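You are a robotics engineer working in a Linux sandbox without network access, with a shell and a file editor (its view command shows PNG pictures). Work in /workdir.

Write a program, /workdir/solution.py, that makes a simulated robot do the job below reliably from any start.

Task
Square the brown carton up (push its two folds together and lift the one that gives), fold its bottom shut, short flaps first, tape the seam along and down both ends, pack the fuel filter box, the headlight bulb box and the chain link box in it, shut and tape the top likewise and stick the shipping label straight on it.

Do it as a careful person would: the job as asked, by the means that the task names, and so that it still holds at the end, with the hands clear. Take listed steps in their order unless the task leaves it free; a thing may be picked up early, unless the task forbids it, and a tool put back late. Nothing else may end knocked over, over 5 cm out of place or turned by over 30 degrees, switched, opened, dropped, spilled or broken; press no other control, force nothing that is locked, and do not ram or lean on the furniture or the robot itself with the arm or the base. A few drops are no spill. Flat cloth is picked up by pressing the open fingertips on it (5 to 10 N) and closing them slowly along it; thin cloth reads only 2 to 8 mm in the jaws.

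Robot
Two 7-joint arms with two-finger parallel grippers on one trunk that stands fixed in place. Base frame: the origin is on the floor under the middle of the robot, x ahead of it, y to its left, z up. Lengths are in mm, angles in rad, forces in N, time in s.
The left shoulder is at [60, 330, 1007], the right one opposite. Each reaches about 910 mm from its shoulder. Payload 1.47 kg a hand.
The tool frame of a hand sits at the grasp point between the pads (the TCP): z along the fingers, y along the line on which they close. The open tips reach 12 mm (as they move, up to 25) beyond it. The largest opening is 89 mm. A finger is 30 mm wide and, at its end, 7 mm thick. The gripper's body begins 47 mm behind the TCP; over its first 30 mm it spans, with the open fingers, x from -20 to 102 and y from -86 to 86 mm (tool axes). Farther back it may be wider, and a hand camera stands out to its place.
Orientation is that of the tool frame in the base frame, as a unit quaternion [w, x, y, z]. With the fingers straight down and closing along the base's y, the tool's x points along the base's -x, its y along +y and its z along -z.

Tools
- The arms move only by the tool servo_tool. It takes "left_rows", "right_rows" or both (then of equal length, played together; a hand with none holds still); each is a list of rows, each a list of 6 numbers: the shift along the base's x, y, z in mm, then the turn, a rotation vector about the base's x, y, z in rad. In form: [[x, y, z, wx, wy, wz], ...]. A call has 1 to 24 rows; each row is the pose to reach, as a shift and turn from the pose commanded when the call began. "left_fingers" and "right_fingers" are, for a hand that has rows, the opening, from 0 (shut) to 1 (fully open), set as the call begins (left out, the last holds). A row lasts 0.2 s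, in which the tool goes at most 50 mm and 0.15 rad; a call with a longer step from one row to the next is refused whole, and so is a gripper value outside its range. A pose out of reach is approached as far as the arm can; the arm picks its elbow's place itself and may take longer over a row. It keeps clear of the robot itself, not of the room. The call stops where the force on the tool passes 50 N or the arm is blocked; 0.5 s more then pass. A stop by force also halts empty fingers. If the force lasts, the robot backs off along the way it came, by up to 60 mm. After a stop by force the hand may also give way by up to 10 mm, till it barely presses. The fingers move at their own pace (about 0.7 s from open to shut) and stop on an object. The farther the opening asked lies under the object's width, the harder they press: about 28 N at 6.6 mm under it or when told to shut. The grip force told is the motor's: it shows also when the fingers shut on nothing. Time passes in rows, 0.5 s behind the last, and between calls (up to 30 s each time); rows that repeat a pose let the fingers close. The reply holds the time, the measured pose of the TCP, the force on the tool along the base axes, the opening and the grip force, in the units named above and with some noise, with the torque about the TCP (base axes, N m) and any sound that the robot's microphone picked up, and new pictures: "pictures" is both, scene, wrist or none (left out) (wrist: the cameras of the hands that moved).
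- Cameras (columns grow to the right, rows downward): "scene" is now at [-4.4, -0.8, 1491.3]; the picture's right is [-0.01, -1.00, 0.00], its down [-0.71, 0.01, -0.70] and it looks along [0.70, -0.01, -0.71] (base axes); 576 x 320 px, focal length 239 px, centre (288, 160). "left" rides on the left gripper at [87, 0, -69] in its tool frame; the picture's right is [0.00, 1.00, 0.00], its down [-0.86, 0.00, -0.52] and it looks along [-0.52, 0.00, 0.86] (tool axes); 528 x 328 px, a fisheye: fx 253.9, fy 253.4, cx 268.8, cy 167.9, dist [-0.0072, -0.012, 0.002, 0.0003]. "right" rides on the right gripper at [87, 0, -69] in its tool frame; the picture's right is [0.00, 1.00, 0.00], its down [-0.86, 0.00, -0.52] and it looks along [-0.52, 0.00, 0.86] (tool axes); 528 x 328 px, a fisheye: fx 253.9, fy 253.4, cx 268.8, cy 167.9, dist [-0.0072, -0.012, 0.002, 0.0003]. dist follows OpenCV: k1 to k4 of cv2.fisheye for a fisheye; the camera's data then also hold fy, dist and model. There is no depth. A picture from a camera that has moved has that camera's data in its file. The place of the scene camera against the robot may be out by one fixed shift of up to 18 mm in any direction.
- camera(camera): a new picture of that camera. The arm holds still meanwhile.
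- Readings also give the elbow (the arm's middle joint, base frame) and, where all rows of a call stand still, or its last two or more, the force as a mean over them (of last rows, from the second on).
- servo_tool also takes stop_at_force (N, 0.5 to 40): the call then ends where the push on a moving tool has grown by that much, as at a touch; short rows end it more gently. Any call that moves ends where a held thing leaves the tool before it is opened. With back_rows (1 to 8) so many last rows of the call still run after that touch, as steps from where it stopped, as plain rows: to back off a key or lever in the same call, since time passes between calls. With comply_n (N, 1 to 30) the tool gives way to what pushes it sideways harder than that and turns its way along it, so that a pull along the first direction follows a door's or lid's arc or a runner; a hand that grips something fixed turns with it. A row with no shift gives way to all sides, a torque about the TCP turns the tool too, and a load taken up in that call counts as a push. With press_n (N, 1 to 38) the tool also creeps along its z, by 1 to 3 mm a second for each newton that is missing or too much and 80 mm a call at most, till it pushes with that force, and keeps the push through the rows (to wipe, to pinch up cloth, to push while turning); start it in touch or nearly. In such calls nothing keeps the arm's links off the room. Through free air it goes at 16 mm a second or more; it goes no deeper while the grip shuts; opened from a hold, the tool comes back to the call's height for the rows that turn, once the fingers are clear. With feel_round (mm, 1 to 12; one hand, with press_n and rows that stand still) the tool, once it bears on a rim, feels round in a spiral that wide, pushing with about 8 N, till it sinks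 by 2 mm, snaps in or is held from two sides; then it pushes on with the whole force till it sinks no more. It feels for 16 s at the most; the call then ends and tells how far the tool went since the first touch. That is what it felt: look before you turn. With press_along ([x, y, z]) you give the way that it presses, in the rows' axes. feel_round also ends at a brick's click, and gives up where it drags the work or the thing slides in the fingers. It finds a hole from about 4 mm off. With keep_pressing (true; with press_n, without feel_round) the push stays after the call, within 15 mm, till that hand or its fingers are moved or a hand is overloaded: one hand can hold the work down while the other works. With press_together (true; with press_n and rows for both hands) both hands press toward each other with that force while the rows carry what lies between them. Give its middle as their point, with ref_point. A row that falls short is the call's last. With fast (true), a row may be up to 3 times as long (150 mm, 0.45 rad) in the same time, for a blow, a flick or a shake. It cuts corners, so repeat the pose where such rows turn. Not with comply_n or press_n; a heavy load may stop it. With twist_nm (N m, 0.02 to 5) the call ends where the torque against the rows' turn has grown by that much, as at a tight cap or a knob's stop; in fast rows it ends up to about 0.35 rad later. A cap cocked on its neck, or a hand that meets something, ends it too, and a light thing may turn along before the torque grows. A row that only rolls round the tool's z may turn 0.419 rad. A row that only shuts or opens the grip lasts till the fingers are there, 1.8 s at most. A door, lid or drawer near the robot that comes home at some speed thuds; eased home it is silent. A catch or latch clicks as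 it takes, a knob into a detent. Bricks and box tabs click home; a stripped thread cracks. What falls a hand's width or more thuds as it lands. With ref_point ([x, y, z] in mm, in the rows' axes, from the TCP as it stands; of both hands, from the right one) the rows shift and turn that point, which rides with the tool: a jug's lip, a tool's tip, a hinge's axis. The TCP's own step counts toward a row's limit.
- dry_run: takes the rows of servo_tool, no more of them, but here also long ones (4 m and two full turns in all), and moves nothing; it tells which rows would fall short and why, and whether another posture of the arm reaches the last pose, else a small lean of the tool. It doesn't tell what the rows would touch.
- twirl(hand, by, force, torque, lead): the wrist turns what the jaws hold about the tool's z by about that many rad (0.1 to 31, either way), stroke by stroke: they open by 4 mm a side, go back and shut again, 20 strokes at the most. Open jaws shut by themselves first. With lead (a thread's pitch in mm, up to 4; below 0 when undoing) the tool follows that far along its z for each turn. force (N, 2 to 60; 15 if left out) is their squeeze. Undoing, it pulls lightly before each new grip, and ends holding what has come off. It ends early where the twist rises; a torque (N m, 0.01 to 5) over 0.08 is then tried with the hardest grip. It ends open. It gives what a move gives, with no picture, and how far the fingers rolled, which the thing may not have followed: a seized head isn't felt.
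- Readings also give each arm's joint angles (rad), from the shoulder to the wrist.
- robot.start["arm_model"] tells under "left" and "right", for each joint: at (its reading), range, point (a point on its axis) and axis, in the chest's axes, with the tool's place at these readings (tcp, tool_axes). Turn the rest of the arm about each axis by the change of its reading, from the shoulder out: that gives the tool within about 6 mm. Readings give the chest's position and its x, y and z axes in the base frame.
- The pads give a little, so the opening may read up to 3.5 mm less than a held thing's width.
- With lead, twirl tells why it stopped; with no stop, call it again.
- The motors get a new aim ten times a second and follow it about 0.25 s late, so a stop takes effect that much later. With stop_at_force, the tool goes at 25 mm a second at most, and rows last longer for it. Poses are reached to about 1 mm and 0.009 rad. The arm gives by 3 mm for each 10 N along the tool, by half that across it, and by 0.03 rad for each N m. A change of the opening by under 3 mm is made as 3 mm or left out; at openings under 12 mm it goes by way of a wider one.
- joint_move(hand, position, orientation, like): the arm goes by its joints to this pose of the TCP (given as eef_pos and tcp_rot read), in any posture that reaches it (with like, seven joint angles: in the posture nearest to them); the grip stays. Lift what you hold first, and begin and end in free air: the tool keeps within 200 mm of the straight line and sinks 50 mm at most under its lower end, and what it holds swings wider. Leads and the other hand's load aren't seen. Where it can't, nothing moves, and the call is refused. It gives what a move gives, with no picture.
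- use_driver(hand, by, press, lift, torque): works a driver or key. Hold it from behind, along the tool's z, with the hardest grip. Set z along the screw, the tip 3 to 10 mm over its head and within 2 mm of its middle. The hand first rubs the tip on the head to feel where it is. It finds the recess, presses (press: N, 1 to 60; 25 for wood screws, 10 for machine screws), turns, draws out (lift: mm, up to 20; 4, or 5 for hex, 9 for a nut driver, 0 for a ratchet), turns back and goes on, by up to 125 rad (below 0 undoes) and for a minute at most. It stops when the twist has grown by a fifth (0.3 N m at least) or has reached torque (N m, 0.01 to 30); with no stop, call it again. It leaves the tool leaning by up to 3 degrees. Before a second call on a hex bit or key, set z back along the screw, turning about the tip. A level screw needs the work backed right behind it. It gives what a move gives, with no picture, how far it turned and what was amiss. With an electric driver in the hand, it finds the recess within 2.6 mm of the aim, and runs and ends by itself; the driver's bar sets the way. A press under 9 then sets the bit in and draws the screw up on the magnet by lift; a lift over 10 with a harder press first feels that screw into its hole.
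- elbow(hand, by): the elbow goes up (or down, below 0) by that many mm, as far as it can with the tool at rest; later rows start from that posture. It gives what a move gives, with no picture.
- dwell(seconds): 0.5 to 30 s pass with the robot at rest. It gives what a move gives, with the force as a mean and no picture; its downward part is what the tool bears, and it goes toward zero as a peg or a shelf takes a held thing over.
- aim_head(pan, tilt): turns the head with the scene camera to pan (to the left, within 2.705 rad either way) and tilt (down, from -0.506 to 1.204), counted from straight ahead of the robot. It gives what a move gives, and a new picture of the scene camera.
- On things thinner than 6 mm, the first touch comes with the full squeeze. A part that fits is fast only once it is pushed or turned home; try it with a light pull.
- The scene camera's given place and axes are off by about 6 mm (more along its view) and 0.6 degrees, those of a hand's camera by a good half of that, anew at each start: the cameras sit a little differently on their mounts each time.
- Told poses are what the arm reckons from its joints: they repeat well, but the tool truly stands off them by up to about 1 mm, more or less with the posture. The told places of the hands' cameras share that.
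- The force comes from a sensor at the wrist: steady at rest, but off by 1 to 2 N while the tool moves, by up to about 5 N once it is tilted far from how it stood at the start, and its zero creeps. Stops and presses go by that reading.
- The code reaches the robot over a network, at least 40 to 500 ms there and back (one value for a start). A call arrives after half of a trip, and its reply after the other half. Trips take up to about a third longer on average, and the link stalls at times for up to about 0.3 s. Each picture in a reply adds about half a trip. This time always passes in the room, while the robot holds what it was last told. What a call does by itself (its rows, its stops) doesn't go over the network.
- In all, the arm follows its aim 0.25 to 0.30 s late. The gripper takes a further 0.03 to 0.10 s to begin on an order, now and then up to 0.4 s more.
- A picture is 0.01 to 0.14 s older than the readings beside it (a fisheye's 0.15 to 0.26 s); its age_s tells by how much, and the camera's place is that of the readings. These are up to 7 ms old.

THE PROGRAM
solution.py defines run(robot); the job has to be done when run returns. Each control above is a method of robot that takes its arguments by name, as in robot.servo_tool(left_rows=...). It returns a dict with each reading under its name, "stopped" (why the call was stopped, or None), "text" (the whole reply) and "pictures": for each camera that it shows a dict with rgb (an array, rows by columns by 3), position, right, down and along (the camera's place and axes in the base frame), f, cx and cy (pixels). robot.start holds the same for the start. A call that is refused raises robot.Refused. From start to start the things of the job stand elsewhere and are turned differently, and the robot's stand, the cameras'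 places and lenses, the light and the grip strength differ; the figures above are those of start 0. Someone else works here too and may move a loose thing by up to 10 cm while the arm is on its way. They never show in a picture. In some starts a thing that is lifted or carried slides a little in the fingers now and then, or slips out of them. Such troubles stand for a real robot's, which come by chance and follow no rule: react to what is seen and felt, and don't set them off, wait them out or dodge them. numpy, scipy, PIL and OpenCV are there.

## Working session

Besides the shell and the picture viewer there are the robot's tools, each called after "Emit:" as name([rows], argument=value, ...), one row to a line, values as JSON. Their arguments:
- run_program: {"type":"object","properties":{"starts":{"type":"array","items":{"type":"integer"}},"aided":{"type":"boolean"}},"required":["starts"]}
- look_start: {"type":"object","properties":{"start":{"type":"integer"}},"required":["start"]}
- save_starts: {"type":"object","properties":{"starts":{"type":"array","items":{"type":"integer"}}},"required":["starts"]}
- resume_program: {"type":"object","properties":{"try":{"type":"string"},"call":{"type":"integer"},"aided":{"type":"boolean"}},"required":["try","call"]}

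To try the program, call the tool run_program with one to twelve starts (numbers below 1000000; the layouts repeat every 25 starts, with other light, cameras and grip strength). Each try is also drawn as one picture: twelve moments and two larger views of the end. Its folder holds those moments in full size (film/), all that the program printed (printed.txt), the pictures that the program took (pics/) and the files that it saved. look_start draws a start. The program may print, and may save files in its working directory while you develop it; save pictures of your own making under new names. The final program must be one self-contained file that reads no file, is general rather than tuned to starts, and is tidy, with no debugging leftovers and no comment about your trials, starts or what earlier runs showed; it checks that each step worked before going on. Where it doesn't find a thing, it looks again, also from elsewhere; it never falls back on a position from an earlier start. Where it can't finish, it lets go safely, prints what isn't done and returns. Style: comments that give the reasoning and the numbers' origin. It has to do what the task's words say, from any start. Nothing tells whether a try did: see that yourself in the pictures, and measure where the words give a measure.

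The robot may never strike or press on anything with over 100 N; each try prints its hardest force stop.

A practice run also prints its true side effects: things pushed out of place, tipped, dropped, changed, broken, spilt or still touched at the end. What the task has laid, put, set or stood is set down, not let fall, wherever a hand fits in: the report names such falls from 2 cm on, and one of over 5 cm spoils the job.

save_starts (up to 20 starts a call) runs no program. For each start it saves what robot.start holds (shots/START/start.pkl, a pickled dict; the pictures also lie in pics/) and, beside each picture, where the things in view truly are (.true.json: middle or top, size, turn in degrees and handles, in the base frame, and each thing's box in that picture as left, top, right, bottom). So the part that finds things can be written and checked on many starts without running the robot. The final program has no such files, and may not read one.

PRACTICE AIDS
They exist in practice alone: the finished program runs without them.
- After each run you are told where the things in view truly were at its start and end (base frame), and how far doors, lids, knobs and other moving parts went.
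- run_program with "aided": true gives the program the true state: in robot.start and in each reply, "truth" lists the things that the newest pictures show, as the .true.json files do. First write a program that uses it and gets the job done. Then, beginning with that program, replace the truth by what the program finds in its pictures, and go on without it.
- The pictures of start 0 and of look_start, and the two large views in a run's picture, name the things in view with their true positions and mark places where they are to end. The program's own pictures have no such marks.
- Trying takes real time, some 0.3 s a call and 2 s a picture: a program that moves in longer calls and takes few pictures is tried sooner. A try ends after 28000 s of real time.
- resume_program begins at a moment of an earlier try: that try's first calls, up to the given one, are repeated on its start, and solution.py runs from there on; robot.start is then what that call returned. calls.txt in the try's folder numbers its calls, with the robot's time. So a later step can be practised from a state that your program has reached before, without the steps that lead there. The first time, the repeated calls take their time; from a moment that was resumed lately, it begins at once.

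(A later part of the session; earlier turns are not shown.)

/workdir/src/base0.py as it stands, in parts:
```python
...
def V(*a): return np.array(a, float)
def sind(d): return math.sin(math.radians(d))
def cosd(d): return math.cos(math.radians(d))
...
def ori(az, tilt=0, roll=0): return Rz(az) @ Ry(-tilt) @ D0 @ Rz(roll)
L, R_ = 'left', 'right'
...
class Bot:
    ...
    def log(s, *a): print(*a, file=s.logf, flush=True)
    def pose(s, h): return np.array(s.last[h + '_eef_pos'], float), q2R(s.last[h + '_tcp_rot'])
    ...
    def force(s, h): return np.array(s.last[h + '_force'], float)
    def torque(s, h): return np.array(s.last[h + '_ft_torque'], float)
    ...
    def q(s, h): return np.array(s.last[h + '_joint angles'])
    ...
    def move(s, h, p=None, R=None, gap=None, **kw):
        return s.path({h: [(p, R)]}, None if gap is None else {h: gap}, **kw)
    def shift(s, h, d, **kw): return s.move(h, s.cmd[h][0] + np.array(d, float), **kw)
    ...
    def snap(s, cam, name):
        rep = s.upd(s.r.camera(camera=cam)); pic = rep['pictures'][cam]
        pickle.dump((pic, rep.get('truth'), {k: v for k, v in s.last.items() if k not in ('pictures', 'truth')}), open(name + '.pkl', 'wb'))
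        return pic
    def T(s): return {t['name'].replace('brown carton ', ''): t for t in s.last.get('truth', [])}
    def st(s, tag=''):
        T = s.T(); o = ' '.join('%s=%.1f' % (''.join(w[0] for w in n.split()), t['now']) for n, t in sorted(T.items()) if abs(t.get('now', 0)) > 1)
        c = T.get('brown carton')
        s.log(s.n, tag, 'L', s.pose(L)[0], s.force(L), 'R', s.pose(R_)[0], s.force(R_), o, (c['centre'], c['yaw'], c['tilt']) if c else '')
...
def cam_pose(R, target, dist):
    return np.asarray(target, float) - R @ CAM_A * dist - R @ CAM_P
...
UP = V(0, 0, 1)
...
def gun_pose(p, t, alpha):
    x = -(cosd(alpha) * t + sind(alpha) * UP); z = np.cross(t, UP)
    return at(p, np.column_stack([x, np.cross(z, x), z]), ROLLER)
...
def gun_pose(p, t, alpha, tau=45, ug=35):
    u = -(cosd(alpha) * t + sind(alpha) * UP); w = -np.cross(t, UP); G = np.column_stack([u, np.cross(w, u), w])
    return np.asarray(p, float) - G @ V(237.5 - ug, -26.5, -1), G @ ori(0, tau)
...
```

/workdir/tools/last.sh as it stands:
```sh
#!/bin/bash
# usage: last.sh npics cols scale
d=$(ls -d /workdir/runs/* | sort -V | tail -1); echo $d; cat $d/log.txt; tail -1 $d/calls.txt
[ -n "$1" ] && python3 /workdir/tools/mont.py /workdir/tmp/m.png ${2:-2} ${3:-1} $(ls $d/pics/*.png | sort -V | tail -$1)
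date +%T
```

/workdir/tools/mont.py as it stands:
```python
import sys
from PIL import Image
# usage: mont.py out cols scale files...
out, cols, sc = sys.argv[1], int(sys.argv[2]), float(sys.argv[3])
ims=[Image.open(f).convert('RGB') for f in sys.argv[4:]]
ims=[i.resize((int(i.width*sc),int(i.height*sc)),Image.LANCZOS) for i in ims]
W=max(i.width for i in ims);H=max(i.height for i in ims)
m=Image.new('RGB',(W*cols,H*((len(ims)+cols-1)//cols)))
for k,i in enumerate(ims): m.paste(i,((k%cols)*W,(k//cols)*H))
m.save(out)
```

```bash
cd /workdir && tools/last.sh 3 2 1.3
```

```text
/workdir/runs/020_start2
5 at L [ 425.4 -181.9 1114.5] [ 0.   0.1 -0.2] R [ 504.  -602.4  832.8] [-0.9 -0.4  1.3] bbf=53.3 bw=92.4 fbf=53.3 lbf=88.7 ltf=1.1 lw=87.6 rbf=88.7 rw=87.6 ([414.0, -188.0, 924.0], -90.0, 90)
22.1 27.7
[-0.9 -0.2 -3.2] [-0.13, 0.34, 0.0] {'name': 'red tape gun', 'centre': [560.0, -578.0, 928.0], 'size': [307.0, 125.0, 58.0], 'yaw': 10.0, 'tilt': 0, 'foot_top_z': [899.0, 958.0], 'handles': [[470.0, -611.0, 928.0]]}
[ 0.7 -0.9 -0.9  2.4 -0.5  0.7 -3. ]
11 gun L [ 425.5 -182.  1114.5] [ 0.  -0.1 -0.2] R [ 490.4 -468.7 1121.8] [-1.1 -0.5 -2.8] bbf=53.3 bw=92.4 fbf=53.3 lbf=88.7 ltf=1.1 lw=87.6 rbf=88.7 rw=87.6 ([414.0, -188.0, 924.0], -90.0, 90)
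13 hold L [ 491.2 -114.5 1026.2] [ 0.1 -0.2  3.5] R [ 490.2 -468.8 1121.8] [-1.2 -0.7 -3. ] bbf=65.1 bw=92.5 fbf=65.4 lbf=89.0 ltf=1.1 lw=87.5 rbf=89.0 rw=87.5 ([414.0, -188.0, 924.0], -90.0, 90)
14 hold L [ 492.  -115.2 1002.6] [ 0.6 -0.5  7.6] R [ 490.1 -468.8 1121.8] [-1.2 -0.6 -3. ] bbf=87.8 btf=1.1 bw=92.5 fbf=88.3 lbf=89.7 ltf=1.1 lw=87.5 rbf=89.6 ([414.0, -188.0, 924.0], -90.0, 90)
16 hold L [ 492.  -115.2 1002.6] [ 0.6 -0.5  7.6] R [ 490.1 -468.8 1121.8] [-1.2 -0.6 -3. ] bbf=88.0 bw=92.5 fbf=88.6 lbf=89.7 ltf=1.1 lw=87.5 rbf=89.6 ([414.0, -188.0, 924.0], -90.0, 90)
115 305.3 s camera
00:45:06
```

View /workdir/tmp/m.png

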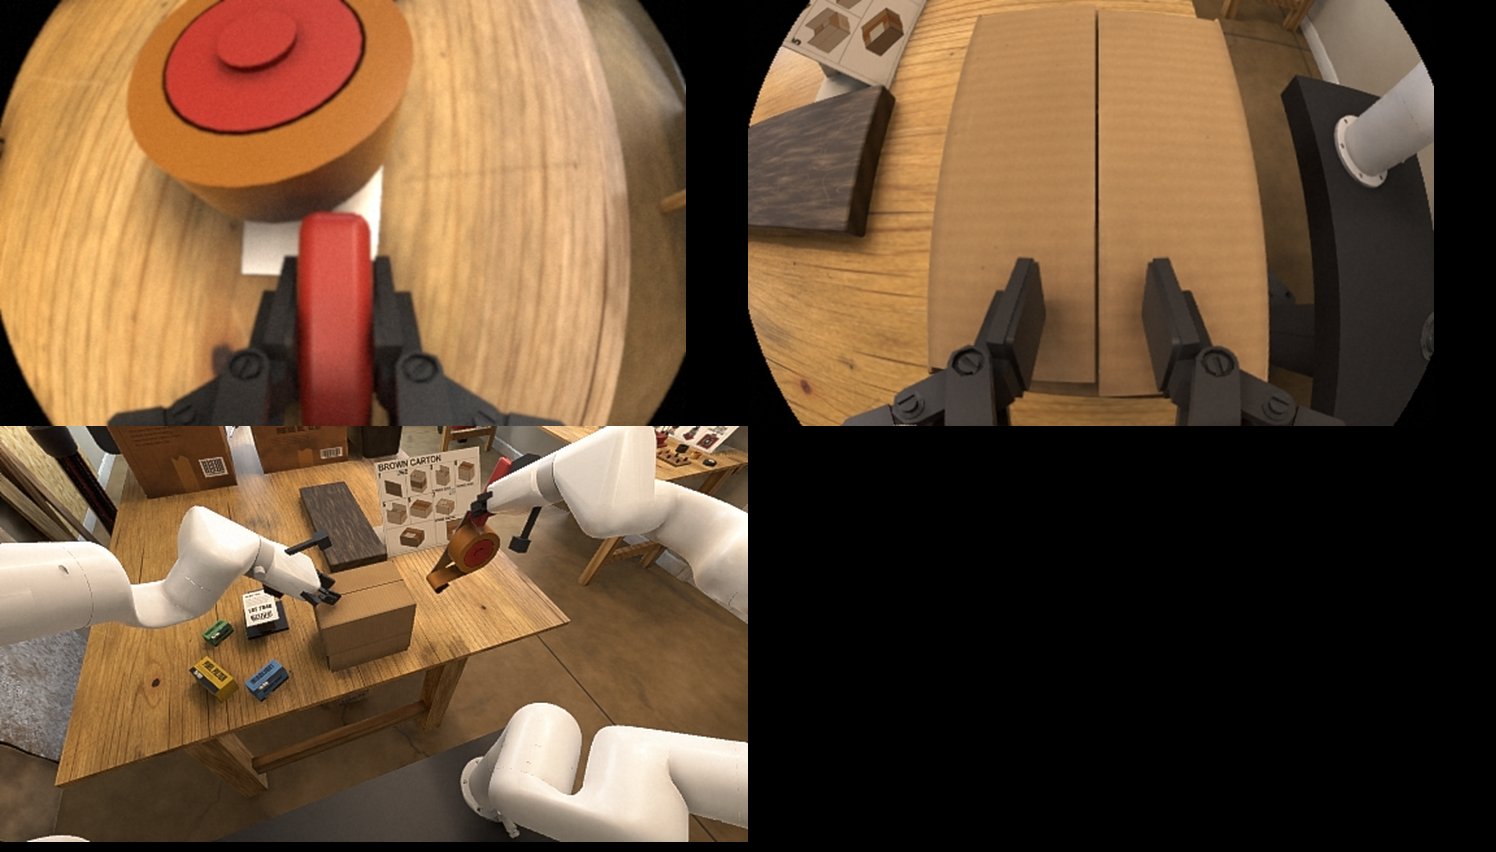

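```bash
cd /workdir
cat > src/e14.py <<'EOF'
def run(robot):
    b = Bot(robot)
    c = V(491, -191, 924); t = V(0, 1, 0); s = V(1, 0, 0)
    b.shift(L, [0, 0, -9]); b.st('hold')
    F0 = b.force(R_)
    def g(tag, rep=None):
        p, R = b.pose(R_); F = b.force(R_) - F0; r = p + R @ ori(0, 45).T @ V(202.5, -26.5, -1) - c
        b.log(b.n, tag, 'roller', r, 'F', F, 'M %.2f' % (b.torque(R_) @ s), 'L', b.force(L), b.q(R_), [l for l in b.last['text'].split('\n') if 'sound' in l or 'heard' in l])
    def go(ss, z, a, **kw): b.move(R_, *gun_pose(c + ss * t + z * UP, t, a), **kw)
    go(-135, 0, 100); F0 = b.force(R_); g('near')
    go(-110, 0, 100, step=2, stop_at_force=2); g('touch')
    go(-115, 0, 100, step=2); g('press'); b.st()
    go(-115, 25, 100, step=6); g('up')
    go(-115, 50, 100, step=6); g('up')
    for a in (30, 60, 90):
        go(-108.5 - 7 * cosd(a), 51.5 + 9 * sind(a), 100 - a / 6, step=4); g('corner')
    b.snap(L, 'a')
    for ss in (-90, -60, -30):
        go(ss, 60.5, 85, step=6); g('top')
    b.snap(L, 'b'); b.snap('scene', 'c'); b.st()
    b.log(b.last['text'])
EOF
cat src/base0.py src/e14.py > solution.py
```

```text
(no output)
```

Emit:
resume_program(try="020_start2", call=115, aided=true)

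```text
start 2: the program ran to its end; ended at 328 s after 15 calls; force stops 0; side effects: lot carton back bottom is still touched; lot carton front bottom is still touched; lot gun is still touched; picture: runs/021_start2/film.png
truly, at the start (base frame, mm): brown carton middle [550.0, -185.0, 802.0], turned -90.0 degrees; fuel filter box middle [477.0, 179.0, 822.0], turned -147.0 degrees; brown carton inside top [508.0, -185.0, 878.0], turned -90.0 degrees; headlight bulb box middle [433.0, 63.0, 820.0], turned -59.0 degrees; chain link box middle [627.0, 164.0, 814.0], turned -51.0 degrees; shipping label middle [622.0, 40.0, 875.0], turned -90.0 degrees; brown carton left bottom flap middle [468.0, -155.0, 808.0], turned to 0.0 degrees (shut 90.0, open 0.0); brown carton front bottom flap middle [464.0, -185.0, 802.0], turned to 0.0 degrees (shut 90.0, open 0.0); brown carton back bottom flap middle [464.0, -335.0, 811.0], turned to 0.0 degrees (shut 90.0, open 0.0); brown carton left wall middle [550.0, -155.0, 808.0], turned to 2.0 degrees (shut 90.0, open 0.0); brown carton back wall middle [550.0, -335.0, 811.0], turned to 178.0 degrees (shut 90.0, open 0.0); brown carton left top flap middle [632.0, -155.0, 808.0], turned to 0.0 degrees (shut 90.0, open 0.0); label stand middle [640.0, 40.0, 837.0], turned -90.0 degrees; brown carton front top flap middle [636.0, -185.0, 802.0], turned to 0.0 degrees (shut 90.0, open 0.0); brown carton back top flap middle [636.0, -335.0, 811.0], turned to 0.0 degrees (shut 90.0, open 0.0)
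truly, at the end (base frame, mm): brown carton middle [418.0, -187.0, 924.0], turned -89.0 degrees; fuel filter box middle [477.0, 179.0, 822.0], turned -147.0 degrees; brown carton inside top [494.0, -185.0, 966.0], turned -89.0 degrees; headlight bulb box middle [433.0, 63.0, 820.0], turned -59.0 degrees; chain link box middle [627.0, 164.0, 814.0], turned -51.0 degrees; shipping label middle [622.0, 40.0, 875.0], turned -90.0 degrees; brown carton left bottom flap middle [492.0, -119.0, 968.0], turned to 89.7 degrees (shut 90.0, open 0.0); brown carton left wall middle [492.0, -81.0, 924.0], turned to 88.0 degrees (shut 90.0, open 0.0); brown carton front bottom flap middle [456.0, -186.0, 973.0], turned to 89.1 degrees (shut 90.0, open 0.0); red tape gun middle [493.0, -252.0, 1132.0], turned -85.0 degrees; brown carton back bottom flap middle [533.0, -190.0, 973.0], turned to 88.9 degrees (shut 90.0, open 0.0); brown carton back wall middle [571.0, -189.0, 924.0], turned to 92.0 degrees (shut 90.0, open 0.0); brown carton right bottom flap middle [497.0, -256.0, 968.0], turned to 89.7 degrees (shut 90.0, open 0.0); brown carton left top flap middle [492.0, -82.0, 842.0], turned to 1.1 degrees (shut 90.0, open 0.0); brown carton front top flap middle [418.0, -187.0, 838.0], turned to 0.1 degrees (shut 90.0, open 0.0); brown carton right wall middle [497.0, -295.0, 924.0], turned to 88.0 degrees (shut 90.0, open 0.0)
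truly, parts that move: brown carton left bottom flap turns from 90 (shut) to 0 (open) degrees: 0 at the start, 0 to 90.1 on the way, 89.7 at the end; brown carton front bottom flap turns from 90 (shut) to 0 (open) degrees: 0 at the start, 0 to 90.3 on the way, 89.1 at the end; brown carton back bottom flap turns from 90 (shut) to 0 (open) degrees: 0 at the start, 0 to 90.3 on the way, 88.9 at the end; brown carton left wall turns from 90 (shut) to 0 (open) degrees: 2 at the start, 2 to 88 on the way, 88 at the end; brown carton back wall turns from 90 (shut) to 0 (open) degrees: 178 at the start, 92 to 178 on the way, 92 at the end; brown carton left top flap turns from 90 (shut) to 0 (open) degrees: 0 at the start, 0 to 1.1 on the way, 1.1 at the end; brown carton front top flap turns from 90 (shut) to 0 (open) degrees: 0 at the start, -0.1 to 1 on the way, 0.1 at the end; brown carton back top flap turns from 90 (shut) to 0 (open) degrees: 0 at the start, 0 to 2.1 on the way, 1.7 at the end
```

```bash
cd /workdir && tools/last.sh 3 2 1.3 | cut -c1-260
```

```text
/workdir/runs/021_start2
1 hold L [ 493.  -115.3 1000. ] [-1.3  2.1 15.9] R [ 489.9 -468.9 1122.1] [-1.2 -0.8 -3. ] bbf=90.3 btf=1.8 bw=92.5 fbf=90.3 lbf=90.1 ltf=1.1 lw=87.5 rbf=90.1 ([415.0, -188.0, 924.0], -90.0, 90)
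2 near roller [  -0.4 -135.    -0.1] F [0. 0. 0.] M 0.07 L [-1.2  1.6 15.7] [ 0.7 -0.9 -0.7  2.5 -0.7  0.7 -2.7] []
3 touch roller [  -0.6 -127.    -0.4] F [-0.2  0.2  0.2] M -0.06 L [-0.8  1.2  5.7] [ 0.7 -0.9 -0.7  2.5 -0.7  0.7 -2.7] []
4 press roller [   1.3 -123.3   -1. ] F [ 0.1 -6.   0.3] M -1.09 L [-0.3  3.1  5.7] [ 0.7 -0.9 -0.7  2.5 -0.7  0.6 -2.7] ['heard: rip']
4  L [ 494.6 -113.9 1003.5] [-0.3  3.1  5.7] R [ 490.2 -370.1 1119.4] [-0.8 -6.9 -2.7] bbf=86.7 btf=1.9 bw=92.3 fbf=88.0 lbf=89.6 ltf=1.1 lw=87.7 rbf=89.6 ([417.0, -187.0, 924.0], -89.0, 90)
5 up roller [   0.1 -121.9   23.5] F [ 0.  -5.  -0.4] M -1.06 L [0.1 3.2 6. ] [ 0.7 -0.9 -0.7  2.4 -0.7  0.7 -2.7] ['heard: rip']
6 up roller [   1.  -119.2   51.7] F [-0.3 -3.8  2.7] M -0.59 L [0.2 3.  5.7] [ 0.7 -0.9 -0.6  2.4 -0.6  0.8 -2.7] ['heard: rip']
7 corner roller [   0.4 -117.8   56. ] F [-0.1 -2.6 -0.1] M -0.57 L [-0.2  2.8  6.1] [ 0.7 -0.9 -0.6  2.4 -0.7  0.8 -2.7] []
8 corner roller [   1.5 -115.9   60.4] F [-0.6 -3.8  1.9] M -0.74 L [-0.2  2.5  5.7] [ 0.7 -0.8 -0.5  2.3 -0.7  0.8 -2.6] []
9 corner roller [   1.4 -109.9   64.4] F [-0.8 -1.7  4.7] M -0.33 L [-0.4  1.7  5.3] [ 0.7 -0.8 -0.4  2.3 -0.7  0.9 -2.6] []
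11 top roller [  1.5 -87.   64.1] F [-0.3 -0.4  6.8] M 0.12 L [0.1 1.2 4.1] [ 0.7 -0.7 -0.4  2.3 -0.7  0.9 -2.6] ['heard: rip']
12 top roller [  0.5 -57.1  64.2] F [-0.2 -0.1  7.4] M 0.09 L [0.  1.1 4. ] [ 0.7 -0.7 -0.3  2.3 -0.7  0.9 -2.5] ['heard: rip']
13 top roller [  0.4 -27.7  63.9] F [-0.7 -0.3  7.5] M 0.09 L [-0.1  1.2  4. ] [ 0.7 -0.7 -0.3  2.3 -0.7  0.9 -2.5] ['heard: rip']
15  L [ 493.7 -114.8 1002.1] [-0.1  1.2  4. ] R [ 489.4 -230.  1191.8] [-1.6 -1.2  4.5] bbf=88.9 bw=92.0 fbf=89.1 lbf=89.7 ltf=1.1 lw=88.0 rbf=89.7 ([418.0, -187.0, 924.0], -89.0, 90)
taken
130 327.4 s camera
00:48:10
```

View /workdir/tmp/m.png

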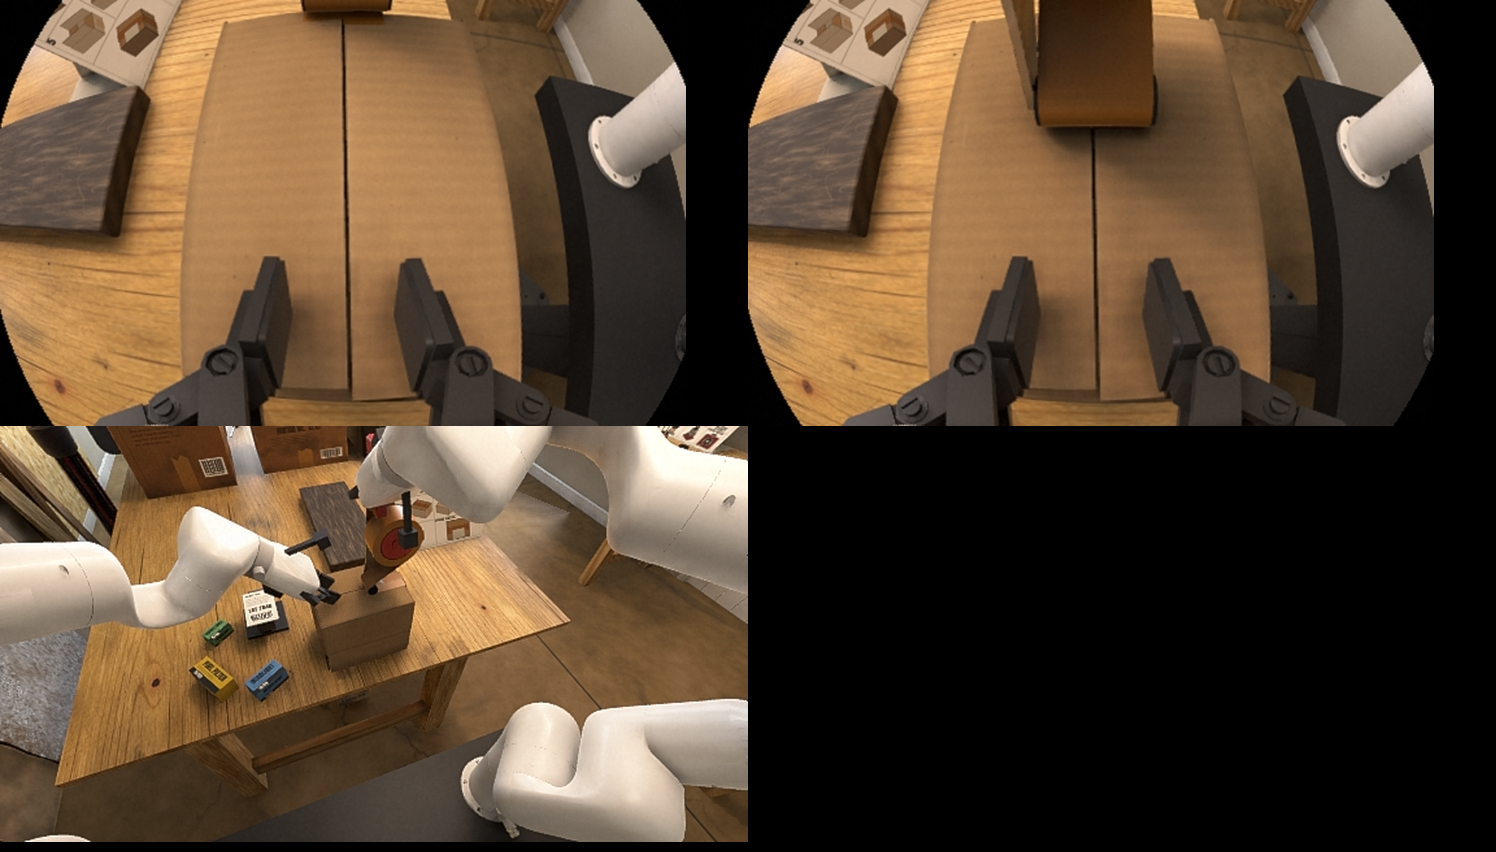

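```bash
cd /workdir
cat > src/e15.py <<'EOF'
def run(robot):
    b = Bot(robot)
    c = V(491, -188, 924); t = V(0, 1, 0); s = V(1, 0, 0)
    F0 = V(-0.9, -0.9, -3)
    def g(tag, rep=None):
        p, R = b.pose(R_); F = b.force(R_) - F0; r = p + R @ ori(0, 45).T @ V(202.5, -26.5, -1) - c
        b.log(b.n, tag, 'roller', r, 'F', F, 'M %.2f' % (b.torque(R_) @ s), b.q(R_), [l for l in b.last['text'].split('\n') if 'sound' in l or 'heard' in l])
    def go(ss, z, a, **kw): return b.move(R_, *gun_pose(c + ss * t + z * UP, t, a), **kw)
    b.shift(L, [0, 20, 40], step=10); b.st('off')
    RL = ori(-50, 80)
    b.move(L, cam_pose(RL, c + V(0, 80, 40), 230), RL); b.snap(L, 'a'); b.st()
    for ss, a in ((0, 80), (50, 70), (100, 60)):
        rep = go(ss, 60.5, a, step=6); g('top')
    b.log(rep['text']); b.log(list(rep))
    for a in (0, 30, 60, 90):
        go(108.5 + 11 * sind(a), 51.5 + 9.5 * cosd(a), 60, step=4); g('corner')
    b.snap(L, 'b'); b.st()
    for z in (35, 20, 5):
        go(119, z, 60, step=5); g('down')
    b.snap(L, 'c'); b.st()
    b.snap('scene', 'd')
EOF
cat src/base0.py src/e15.py > solution.py
```

```text
(no output)
```

Emit:
resume_program(try="021_start2", call=130, aided=true)

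```text
start 2: the program ran to its end; ended at 353 s after 16 calls; force stops 0; side effects: lot gun is still touched; picture: runs/022_start2/film.png
truly, at the start (base frame, mm): brown carton middle [550.0, -185.0, 802.0], turned -90.0 degrees; fuel filter box middle [477.0, 179.0, 822.0], turned -147.0 degrees; brown carton inside top [508.0, -185.0, 878.0], turned -90.0 degrees; headlight bulb box middle [433.0, 63.0, 820.0], turned -59.0 degrees; chain link box middle [627.0, 164.0, 814.0], turned -51.0 degrees; shipping label middle [622.0, 40.0, 875.0], turned -90.0 degrees; brown carton left bottom flap middle [468.0, -155.0, 808.0], turned to 0.0 degrees (shut 90.0, open 0.0); brown carton front bottom flap middle [464.0, -185.0, 802.0], turned to 0.0 degrees (shut 90.0, open 0.0); brown carton back bottom flap middle [464.0, -335.0, 811.0], turned to 0.0 degrees (shut 90.0, open 0.0); brown carton left wall middle [550.0, -155.0, 808.0], turned to 2.0 degrees (shut 90.0, open 0.0); brown carton back wall middle [550.0, -335.0, 811.0], turned to 178.0 degrees (shut 90.0, open 0.0); brown carton left top flap middle [632.0, -155.0, 808.0], turned to 0.0 degrees (shut 90.0, open 0.0); label stand middle [640.0, 40.0, 837.0], turned -90.0 degrees; brown carton front top flap middle [636.0, -185.0, 802.0], turned to 0.0 degrees (shut 90.0, open 0.0); brown carton back top flap middle [636.0, -335.0, 811.0], turned to 0.0 degrees (shut 90.0, open 0.0)
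truly, at the end (base frame, mm): brown carton middle [407.0, -187.0, 923.0], turned -89.0 degrees; fuel filter box middle [477.0, 179.0, 822.0], turned -147.0 degrees; brown carton inside top [484.0, -185.0, 966.0], turned -89.0 degrees; headlight bulb box middle [433.0, 63.0, 820.0], turned -59.0 degrees; chain link box middle [627.0, 164.0, 814.0], turned -51.0 degrees; shipping label middle [622.0, 40.0, 875.0], turned -90.0 degrees; red tape gun middle [493.0, -46.0, 1106.0], turned -99.0 degrees; brown carton left wall middle [482.0, -81.0, 923.0], turned to 88.0 degrees (shut 90.0, open 0.0); brown carton left bottom flap middle [481.0, -119.0, 968.0], turned to 89.7 degrees (shut 90.0, open 0.0); brown carton front bottom flap middle [445.0, -186.0, 972.0], turned to 89.3 degrees (shut 90.0, open 0.0); brown carton left top flap middle [482.0, -82.0, 841.0], turned to 1.0 degrees (shut 90.0, open 0.0); brown carton back bottom flap middle [523.0, -190.0, 972.0], turned to 89.3 degrees (shut 90.0, open 0.0); brown carton front top flap middle [413.0, -187.0, 837.0], turned to 7.6 degrees (shut 90.0, open 0.0); brown carton back wall middle [561.0, -189.0, 924.0], turned to 92.0 degrees (shut 90.0, open 0.0); label stand middle [640.0, 40.0, 837.0], turned -90.0 degrees
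truly, parts that move: brown carton left bottom flap turns from 90 (shut) to 0 (open) degrees: 0 at the start, 0 to 90.1 on the way, 89.7 at the end; brown carton front bottom flap turns from 90 (shut) to 0 (open) degrees: 0 at the start, 0 to 90.3 on the way, 89.3 at the end; brown carton back bottom flap turns from 90 (shut) to 0 (open) degrees: 0 at the start, 0 to 90.3 on the way, 89.3 at the end; brown carton left wall turns from 90 (shut) to 0 (open) degrees: 2 at the start, 2 to 88 on the way, 88 at the end; brown carton back wall turns from 90 (shut) to 0 (open) degrees: 178 at the start, 92 to 178 on the way, 92 at the end; brown carton left top flap turns from 90 (shut) to 0 (open) degrees: 0 at the start, 0 to 1.1 on the way, 1 at the end; brown carton front top flap turns from 90 (shut) to 0 (open) degrees: 0 at the start, -0.1 to 7.6 on the way, 7.6 at the end; brown carton back top flap turns from 90 (shut) to 0 (open) degrees: 0 at the start, 0 to 0 on the way, 0 at the end
```

```bash
cd /workdir && tools/last.sh 4 2 1.3 | cut -c1-460
```

```text
/workdir/runs/022_start2
1 off L [ 493.4  -94.9 1040.2] [-0.2  0.  -0.2] R [ 489.4 -230.1 1192.1] [-1.6 -1.   4.5] bbf=88.9 bw=92.0 fbf=89.1 lbf=89.7 lw=88.0 rbf=89.7 rw=88.0 ([417.0, -187.0, 924.0], -89.0, 90)
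3  L [ 412.3  -16.  1015. ] [ 0.  -0.1 -0.1] R [ 489.7 -229.6 1192.1] [-1.6 -1.1  4.8] bbf=88.9 bw=92.0 fbf=89.1 lbf=89.7 lw=88.0 rbf=89.7 rw=88.0 ([417.0, -187.0, 924.0], -89.0, 90)
4 top roller [-0.1  1.  64.8] F [-0.9 -1.  13.6] M -0.12 [ 0.7 -0.5 -0.1  2.2 -0.7  1.  -2.4] ['heard: rip, rip']
5 top roller [ 0.1 46.1 66. ] F [-0.9 -0.7 14.9] M -0.72 [ 0.7 -0.3  0.1  2.  -0.8  1.2 -2.3] ['heard: rip, rip']
6 top roller [-0.8 93.4 66.6] F [-0.8 -0.3 14.4] M -1.05 [ 0.8  0.   0.2  1.7 -0.9  1.4 -2.2] ['heard: rip, rip, rip']
clock: 342.1
left_eef_pos: [412.3, -16.3, 1015.2]
left_tcp_rot: [0.273, 0.695, -0.323, 0.581]
left_force: [-0.3, 0.1, -0.4]
left_ft_torque: [-0.03, -0.04, 0.01]
left_finger_gap: 43.6
left_gripper_force: 0.1
left_joint angles: [-0.017, -0.459, 0.777, 2.649, 2.787, 0.653, -2.564]
left_elbow: [-34.9, 290.9, 1286.1]
right_eef_pos: [490.0, -10.1, 1176.5]
right_tcp_rot: [0.367, -0.1, 0.889, -0.256]
right_force: [-1.7, -1.2, 11.4]
right_ft_torque: [-1.05, 0.17, 0.0]
right_finger_gap: 22.4
right_gripper_force: 27.6
right_joint angles: [0.81, 0.033, 0.194, 1.674, -0.944, 1.435, -2.222]
right_elbow: [94.9, -279.0, 1298.0]
right joints allow a turn about the tool's z of: [5.236, -0.698]
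chest position: [-0.2, 0.1, 1007.1]
chest axes: [[1.0, 0.0, 0.0002], [0.0, 1.0, 0.0], [-0.0002, 0.0, 1.0]]
head pan, tilt: [-0.349, 0.899]
heard: rip, rip, rip
['stopped', 'text', 'clock', 'left_eef_pos', 'left_tcp_rot', 'left_force', 'left_ft_torque', 'left_finger_gap', 'left_gripper_force', 'left_joint angles', 'left_elbow', 'right_eef_pos', 'right_tcp_rot', 'right_force', 'right_ft_torque', 'right_finger_gap', 'right_gripper_force', 'right_joint angles', 'right_elbow', "right joints allow a turn about the tool's z of", 'chest position', 'chest axes', 'head pan, tilt', 'heard', 'truth', 'pictures']
7 corner roller [ -0.2 104.7  66.4] F [-0.2  0.8 14.7] M -0.87 [ 0.8  0.1  0.2  1.6 -0.9  1.4 -2.2] []
8 corner roller [ -0.6 110.   66.4] F [-0.3  1.  15.6] M -0.80 [ 0.8  0.1  0.2  1.6 -0.9  1.5 -2.2] []
9 corner roller [ -0.5 113.9  65.8] F [-0.2  1.8 19.4] M -1.08 [ 0.8  0.1  0.2  1.6 -1.   1.5 -2.2] []
10 corner roller [ -0.1 114.3  64.9] F [ 0.1  1.7 23.4] M -1.41 [ 0.8  0.1  0.2  1.6 -1.   1.5 -2.2] []
11  L [ 412.3  -16.3 1015.3] [-0.1  0.1 -0.1] R [ 488.4   11.2 1174.6] [-0.8  0.8 20.4] bbf=89.1 bw=92.0 fbf=89.2 lbf=89.7 lw=88.0 rbf=89.7 rw=88.0 ([418.0, -173.0, 934.0], -89.0, 90)
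12 down roller [  2.1 112.8  49.4] F [ 0.3  3.3 23.4] M -1.74 [ 0.8  0.1  0.2  1.7 -1.   1.4 -2.2] ['heard: rip']
13 down roller [  2.5 110.   36. ] F [ 0.6  2.7 24.9] M -2.15 [ 0.8  0.1  0.2  1.7 -1.   1.4 -2.1] ['heard: rip']
14 down roller [ -2.8 106.7  18.6] F [ 1.  -1.8 23.6] M -2.11 [ 0.8  0.1  0.2  1.7 -1.   1.4 -2.2] []
15  L [ 412.   -14.5 1012.7] [ 0.6  3.  -6.1] R [ 489.9    8.8 1125.9] [ 0.1 -2.7 20.6] bbf=89.3 bw=92.0 fbf=89.2 ftf=7.6 lbf=89.7 lw=88.0 rbf=89.7 ([407.0, -187.0, 923.0], -89.0, 90)
146 352.4 s camera
00:51:11
```

View /workdir/tmp/m.png

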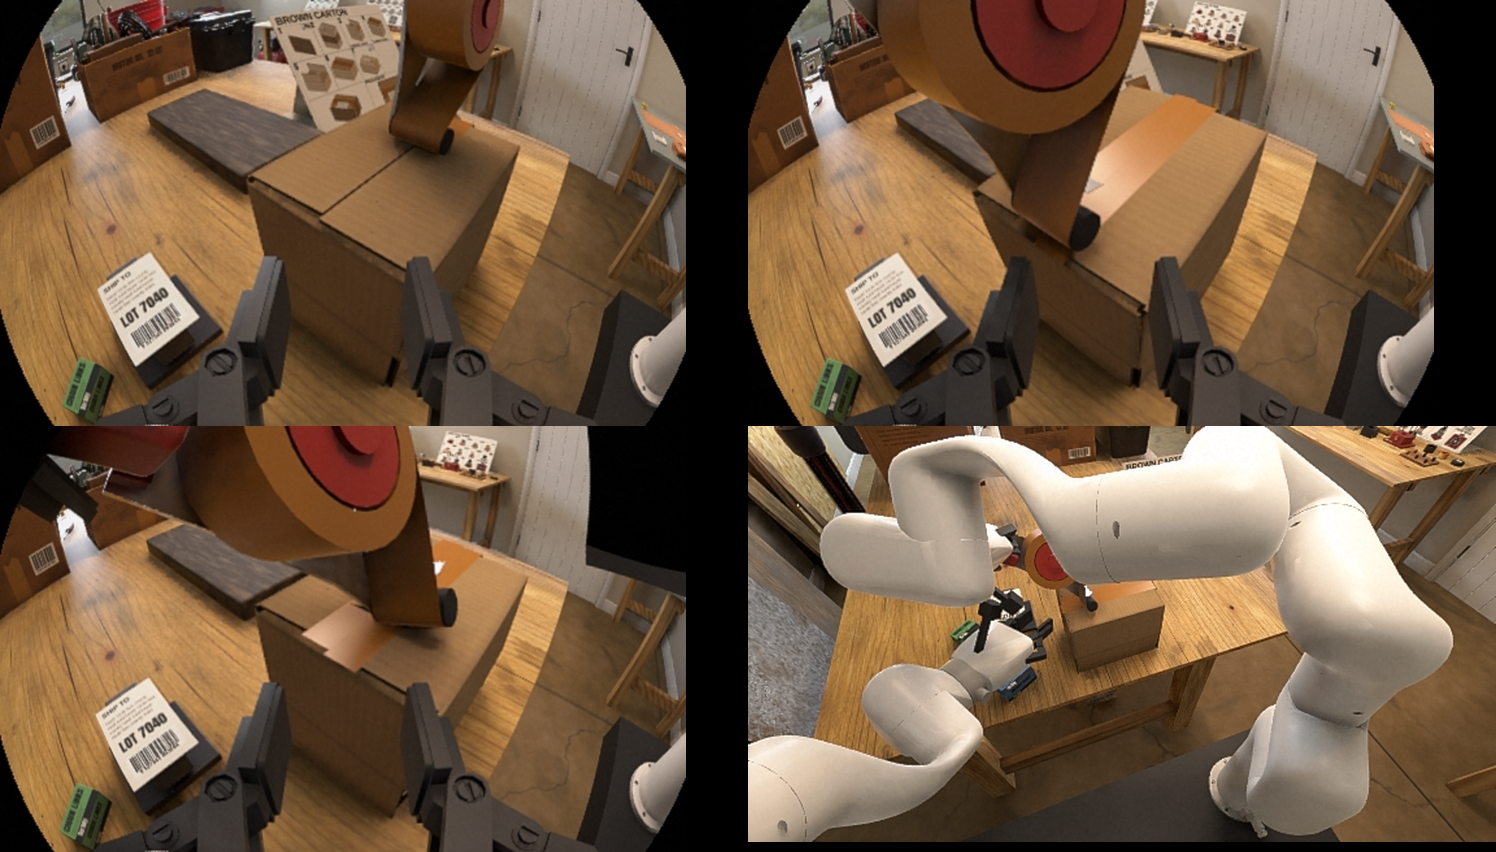

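```bash
cd /workdir
cat > src/e15.py <<'EOF'
def run(robot):
    b = Bot(robot)
    c = V(491, -188, 924); t = V(0, 1, 0); s = V(1, 0, 0)
    F0 = V(-0.9, -0.9, -3)
    def g(tag, rep):
        p, R = b.pose(R_); F = b.force(R_) - F0; r = p + R @ ori(0, 45).T @ V(202.5, -26.5, -1) - c; C = b.T().get('brown carton')
        b.log(b.n, tag, 'roller', r, 'F', F, 'M %.2f' % (b.torque(R_) @ s), rep.get('heard'), C and C['centre'])
    def go(ss, z, a, **kw): g('%d' % a, b.move(R_, *gun_pose(c + ss * t + z * UP, t, a), **kw))
    b.shift(L, [0, 20, 40], step=10); b.shift(L, [-100, 100, 0])
    RL = ori(-30, 110)
    b.move(L, cam_pose(RL, c + V(0, 115, 40), 210), RL); b.snap(L, 'a'); b.st()
    for ss in (-20, 0, 50, 100, 120, 140, 165):
        go(ss, 63, 85, step=6)
    b.snap(L, 'b')
    for a in (15, 30, 45, 55, 62, 70, 77):
        go(108.5 + 57 * cosd(a) + 12.5 * sind(a), 51.5 - 57 * sind(a) + 12.5 * cosd(a), 85, step=4)
        if a in (45, 62, 77): b.snap(L, 'c%d' % a)
    go(200, 30, 85, step=6); b.snap(L, 'd')
EOF
cat src/base0.py src/e15.py > solution.py
```

```text
(no output)
```

Emit:
resume_program(try="021_start2", call=130, aided=true)

```text
start 2: the program ran to its end; ended at 364 s after 24 calls; force stops 0; side effects: lot gun is still touched; picture: runs/023_start2/film.png
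truly, at the start (base frame, mm): brown carton middle [550.0, -185.0, 802.0], turned -90.0 degrees; fuel filter box middle [477.0, 179.0, 822.0], turned -147.0 degrees; brown carton inside top [508.0, -185.0, 878.0], turned -90.0 degrees; headlight bulb box middle [433.0, 63.0, 820.0], turned -59.0 degrees; chain link box middle [627.0, 164.0, 814.0], turned -51.0 degrees; shipping label middle [622.0, 40.0, 875.0], turned -90.0 degrees; brown carton left bottom flap middle [468.0, -155.0, 808.0], turned to 0.0 degrees (shut 90.0, open 0.0); brown carton front bottom flap middle [464.0, -185.0, 802.0], turned to 0.0 degrees (shut 90.0, open 0.0); brown carton back bottom flap middle [464.0, -335.0, 811.0], turned to 0.0 degrees (shut 90.0, open 0.0); brown carton left wall middle [550.0, -155.0, 808.0], turned to 2.0 degrees (shut 90.0, open 0.0); brown carton back wall middle [550.0, -335.0, 811.0], turned to 178.0 degrees (shut 90.0, open 0.0); brown carton left top flap middle [632.0, -155.0, 808.0], turned to 0.0 degrees (shut 90.0, open 0.0); label stand middle [640.0, 40.0, 837.0], turned -90.0 degrees; brown carton front top flap middle [636.0, -185.0, 802.0], turned to 0.0 degrees (shut 90.0, open 0.0); brown carton back top flap middle [636.0, -335.0, 811.0], turned to 0.0 degrees (shut 90.0, open 0.0)
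truly, at the end (base frame, mm): brown carton middle [417.0, -216.0, 924.0], turned -88.0 degrees; fuel filter box middle [477.0, 179.0, 822.0], turned -147.0 degrees; brown carton inside top [494.0, -214.0, 966.0], turned -88.0 degrees; headlight bulb box middle [433.0, 63.0, 820.0], turned -59.0 degrees; chain link box middle [627.0, 164.0, 814.0], turned -51.0 degrees; shipping label middle [622.0, 40.0, 875.0], turned -90.0 degrees; red tape gun middle [494.0, -19.0, 1097.0], turned -92.0 degrees; brown carton left wall middle [491.0, -109.0, 924.0], turned to 88.0 degrees (shut 90.0, open 0.0); brown carton left bottom flap middle [491.0, -148.0, 968.0], turned to 89.7 degrees (shut 90.0, open 0.0); brown carton left top flap middle [491.0, -110.0, 842.0], turned to 1.0 degrees (shut 90.0, open 0.0); brown carton front bottom flap middle [455.0, -215.0, 973.0], turned to 89.1 degrees (shut 90.0, open 0.0); brown carton front top flap middle [417.0, -216.0, 838.0], turned to 0.4 degrees (shut 90.0, open 0.0); brown carton back bottom flap middle [532.0, -218.0, 973.0], turned to 88.9 degrees (shut 90.0, open 0.0); brown carton back wall middle [570.0, -217.0, 924.0], turned to 92.0 degrees (shut 90.0, open 0.0); label stand middle [640.0, 40.0, 837.0], turned -90.0 degrees
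truly, parts that move: brown carton left bottom flap turns from 90 (shut) to 0 (open) degrees: 0 at the start, 0 to 89.7 on the way, 89.7 at the end; brown carton front bottom flap turns from 90 (shut) to 0 (open) degrees: 0 at the start, 0 to 89.1 on the way, 89.1 at the end; brown carton back bottom flap turns from 90 (shut) to 0 (open) degrees: 0 at the start, 0 to 89 on the way, 88.9 at the end; brown carton left wall turns from 90 (shut) to 0 (open) degrees: 2 at the start, 2 to 88 on the way, 88 at the end; brown carton back wall turns from 90 (shut) to 0 (open) degrees: 178 at the start, 92 to 178 on the way, 92 at the end; brown carton left top flap turns from 90 (shut) to 0 (open) degrees: 0 at the start, 0 to 1.1 on the way, 1 at the end; brown carton front top flap turns from 90 (shut) to 0 (open) degrees: 0 at the start, 0 to 0.4 on the way, 0.4 at the end; brown carton back top flap turns from 90 (shut) to 0 (open) degrees: 0 at the start, 0 to 0 on the way, 0 at the end
```

```bash
cd /workdir && tools/last.sh 6 3 1 | cut -c1-260
```

```text
/workdir/runs/023_start2
3 STOP row 11 (left hand): the arm was blocked; the commanded pose is now the measured
4  L [389.4 -17.1 957.8] [0.1 0.3 0. ] R [ 489.8 -229.8 1191.9] [-1.3 -0.6  0.1] bbf=88.9 bw=92.0 fbf=89.1 lbf=89.7 lw=88.0 rbf=89.7 rw=88.0 ([417.0, -187.0, 924.0], -89.0, 90)
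5 85 roller [  0.8 -17.7  64.2] F [-0.4  0.   5.5] M 0.15 rip [417.0, -187.0, 924.0]
6 85 roller [-0.   2.7 64.2] F [-0.3  0.1  6.9] M 0.13 rip [417.0, -187.0, 924.0]
7 85 roller [-0.5 52.8 64.3] F [-0.3 -0.3  6.9] M 0.16 rip, rip [418.0, -187.0, 924.0]
8 85 roller [  0.2 102.7  63.9] F [0.2 0.5 7.1] M 0.20 rip [417.0, -183.0, 927.0]
9 85 roller [  0.4 123.   62.4] F [-0.2  0.5 -0.1] M 0.16 None [417.0, -186.0, 924.0]
10 85 roller [  0.1 141.8  62.2] F [-0.1  0.4 -0.1] M 0.18 None [417.0, -186.0, 924.0]
11 85 roller [ -0.6 167.6  61.7] F [0.  0.5 0.2] M 0.18 None [417.0, -186.0, 924.0]
13 85 roller [ -0.3 169.1  48.5] F [0.  0.8 0.1] M 0.14 None [417.0, -186.0, 924.0]
14 85 roller [ -0.5 165.5  33.8] F [-0.1  0.7  0. ] M 0.16 None [417.0, -186.0, 924.0]
15 85 roller [ -0.4 158.6  19.4] F [-0.2  0.6 -0.2] M 0.16 None [417.0, -186.0, 924.0]
17 85 roller [ -0.2 152.9  11.5] F [-0.2  0.8 -0.1] M 0.14 None [417.0, -186.0, 924.0]
18 85 roller [ -0.3 150.    7.9] F [0.1 2.2 3.3] M 0.30 None [417.0, -186.0, 924.0]
20 85 roller [ -0.2 140.4   1. ] F [-0.1  0.8  0.3] M 0.19 None [417.0, -206.0, 924.0]
21 85 roller [  0.1 135.6  -1.3] F [-0.3  1.7  1.4] M 0.22 None [417.0, -216.0, 924.0]
23 85 roller [ -0.1 201.6  29.3] F [0.  0.5 0. ] M 0.18 snap [417.0, -216.0, 924.0]
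154 363.6 s camera
00:54:24
```

View /workdir/tmp/m.png

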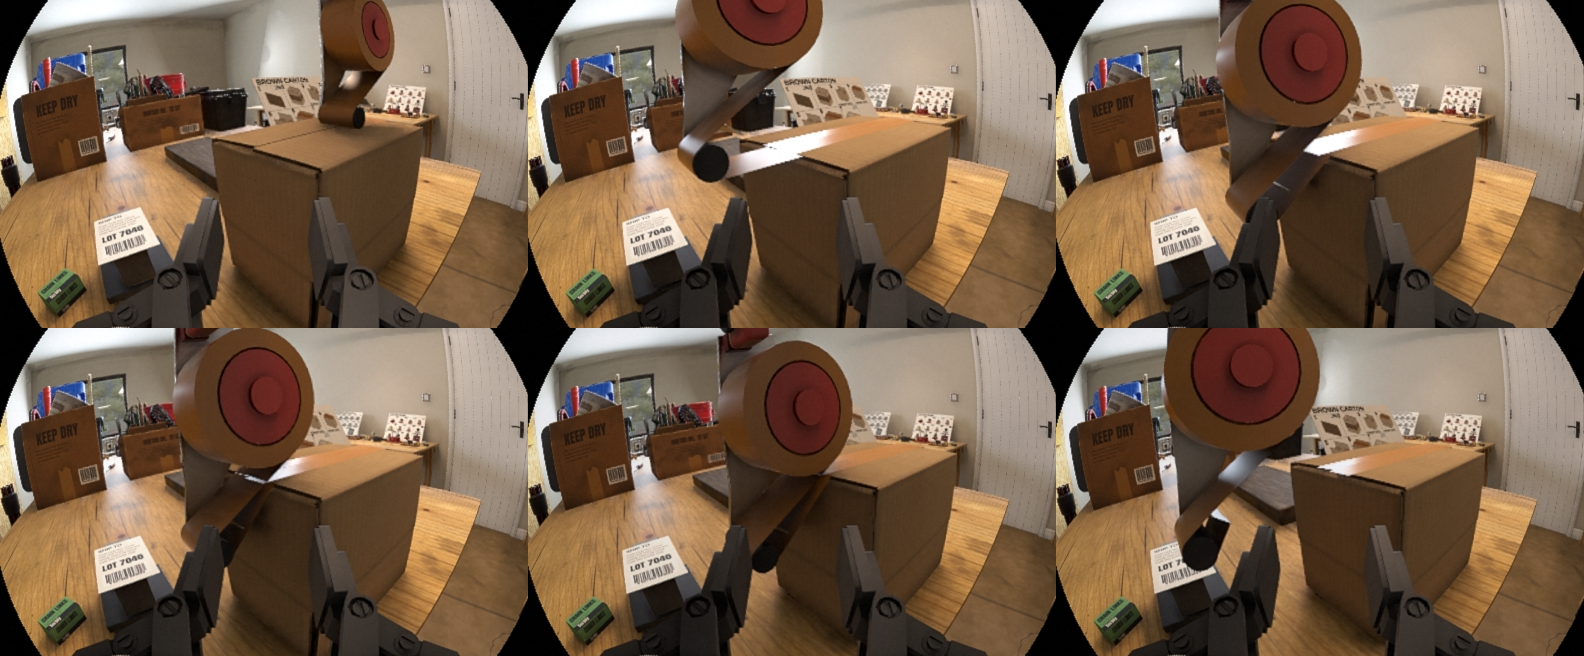

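```bash
cd /workdir
cat > src/e15.py <<'EOF'
def run(robot):
    b = Bot(robot)
    c = V(491, -188, 924); t = V(0, 1, 0); s = V(1, 0, 0)
    F0 = V(-0.9, -0.9, -3)
    def g(tag, rep):
        p, R = b.pose(R_); F = b.force(R_) - F0; r = p + R @ ori(0, 45).T @ V(202.5, -26.5, -1) - c; C = b.T().get('brown carton')
        b.log(b.n, tag, 'roller', r, 'F', F, 'M %.2f' % (b.torque(R_) @ s), rep.get('heard'), C and C['centre'])
    def go(ss, z, a, **kw): g('%d' % a, b.move(R_, *gun_pose(c + ss * t + z * UP, t, a), **kw))
    b.shift(L, [0, 20, 40], step=10); b.shift(L, [-100, 100, 0])
    RL = ori(-35, 95)
    b.move(L, V(380, -20, 930), RL); b.snap(L, 'a'); b.st()
    for ss, z, a in ((-10, 63.5, 80), (20, 64.5, 70), (50, 66, 55), (80, 66, 40), (100, 66, 40), (108, 65, 40)):
        go(ss, z, a, step=6)
    b.snap(L, 'b')
    for ss, z in ((114, 62), (118, 56), (119, 50), (117, 35), (114, 20), (111, 5), (108, -10)):
        go(ss, z, 40, step=4)
    b.snap(L, 'c')
    go(150, 30, 40, step=6); b.snap(L, 'd')
EOF
cat src/base0.py src/e15.py > solution.py
```

```text
(no output)
```

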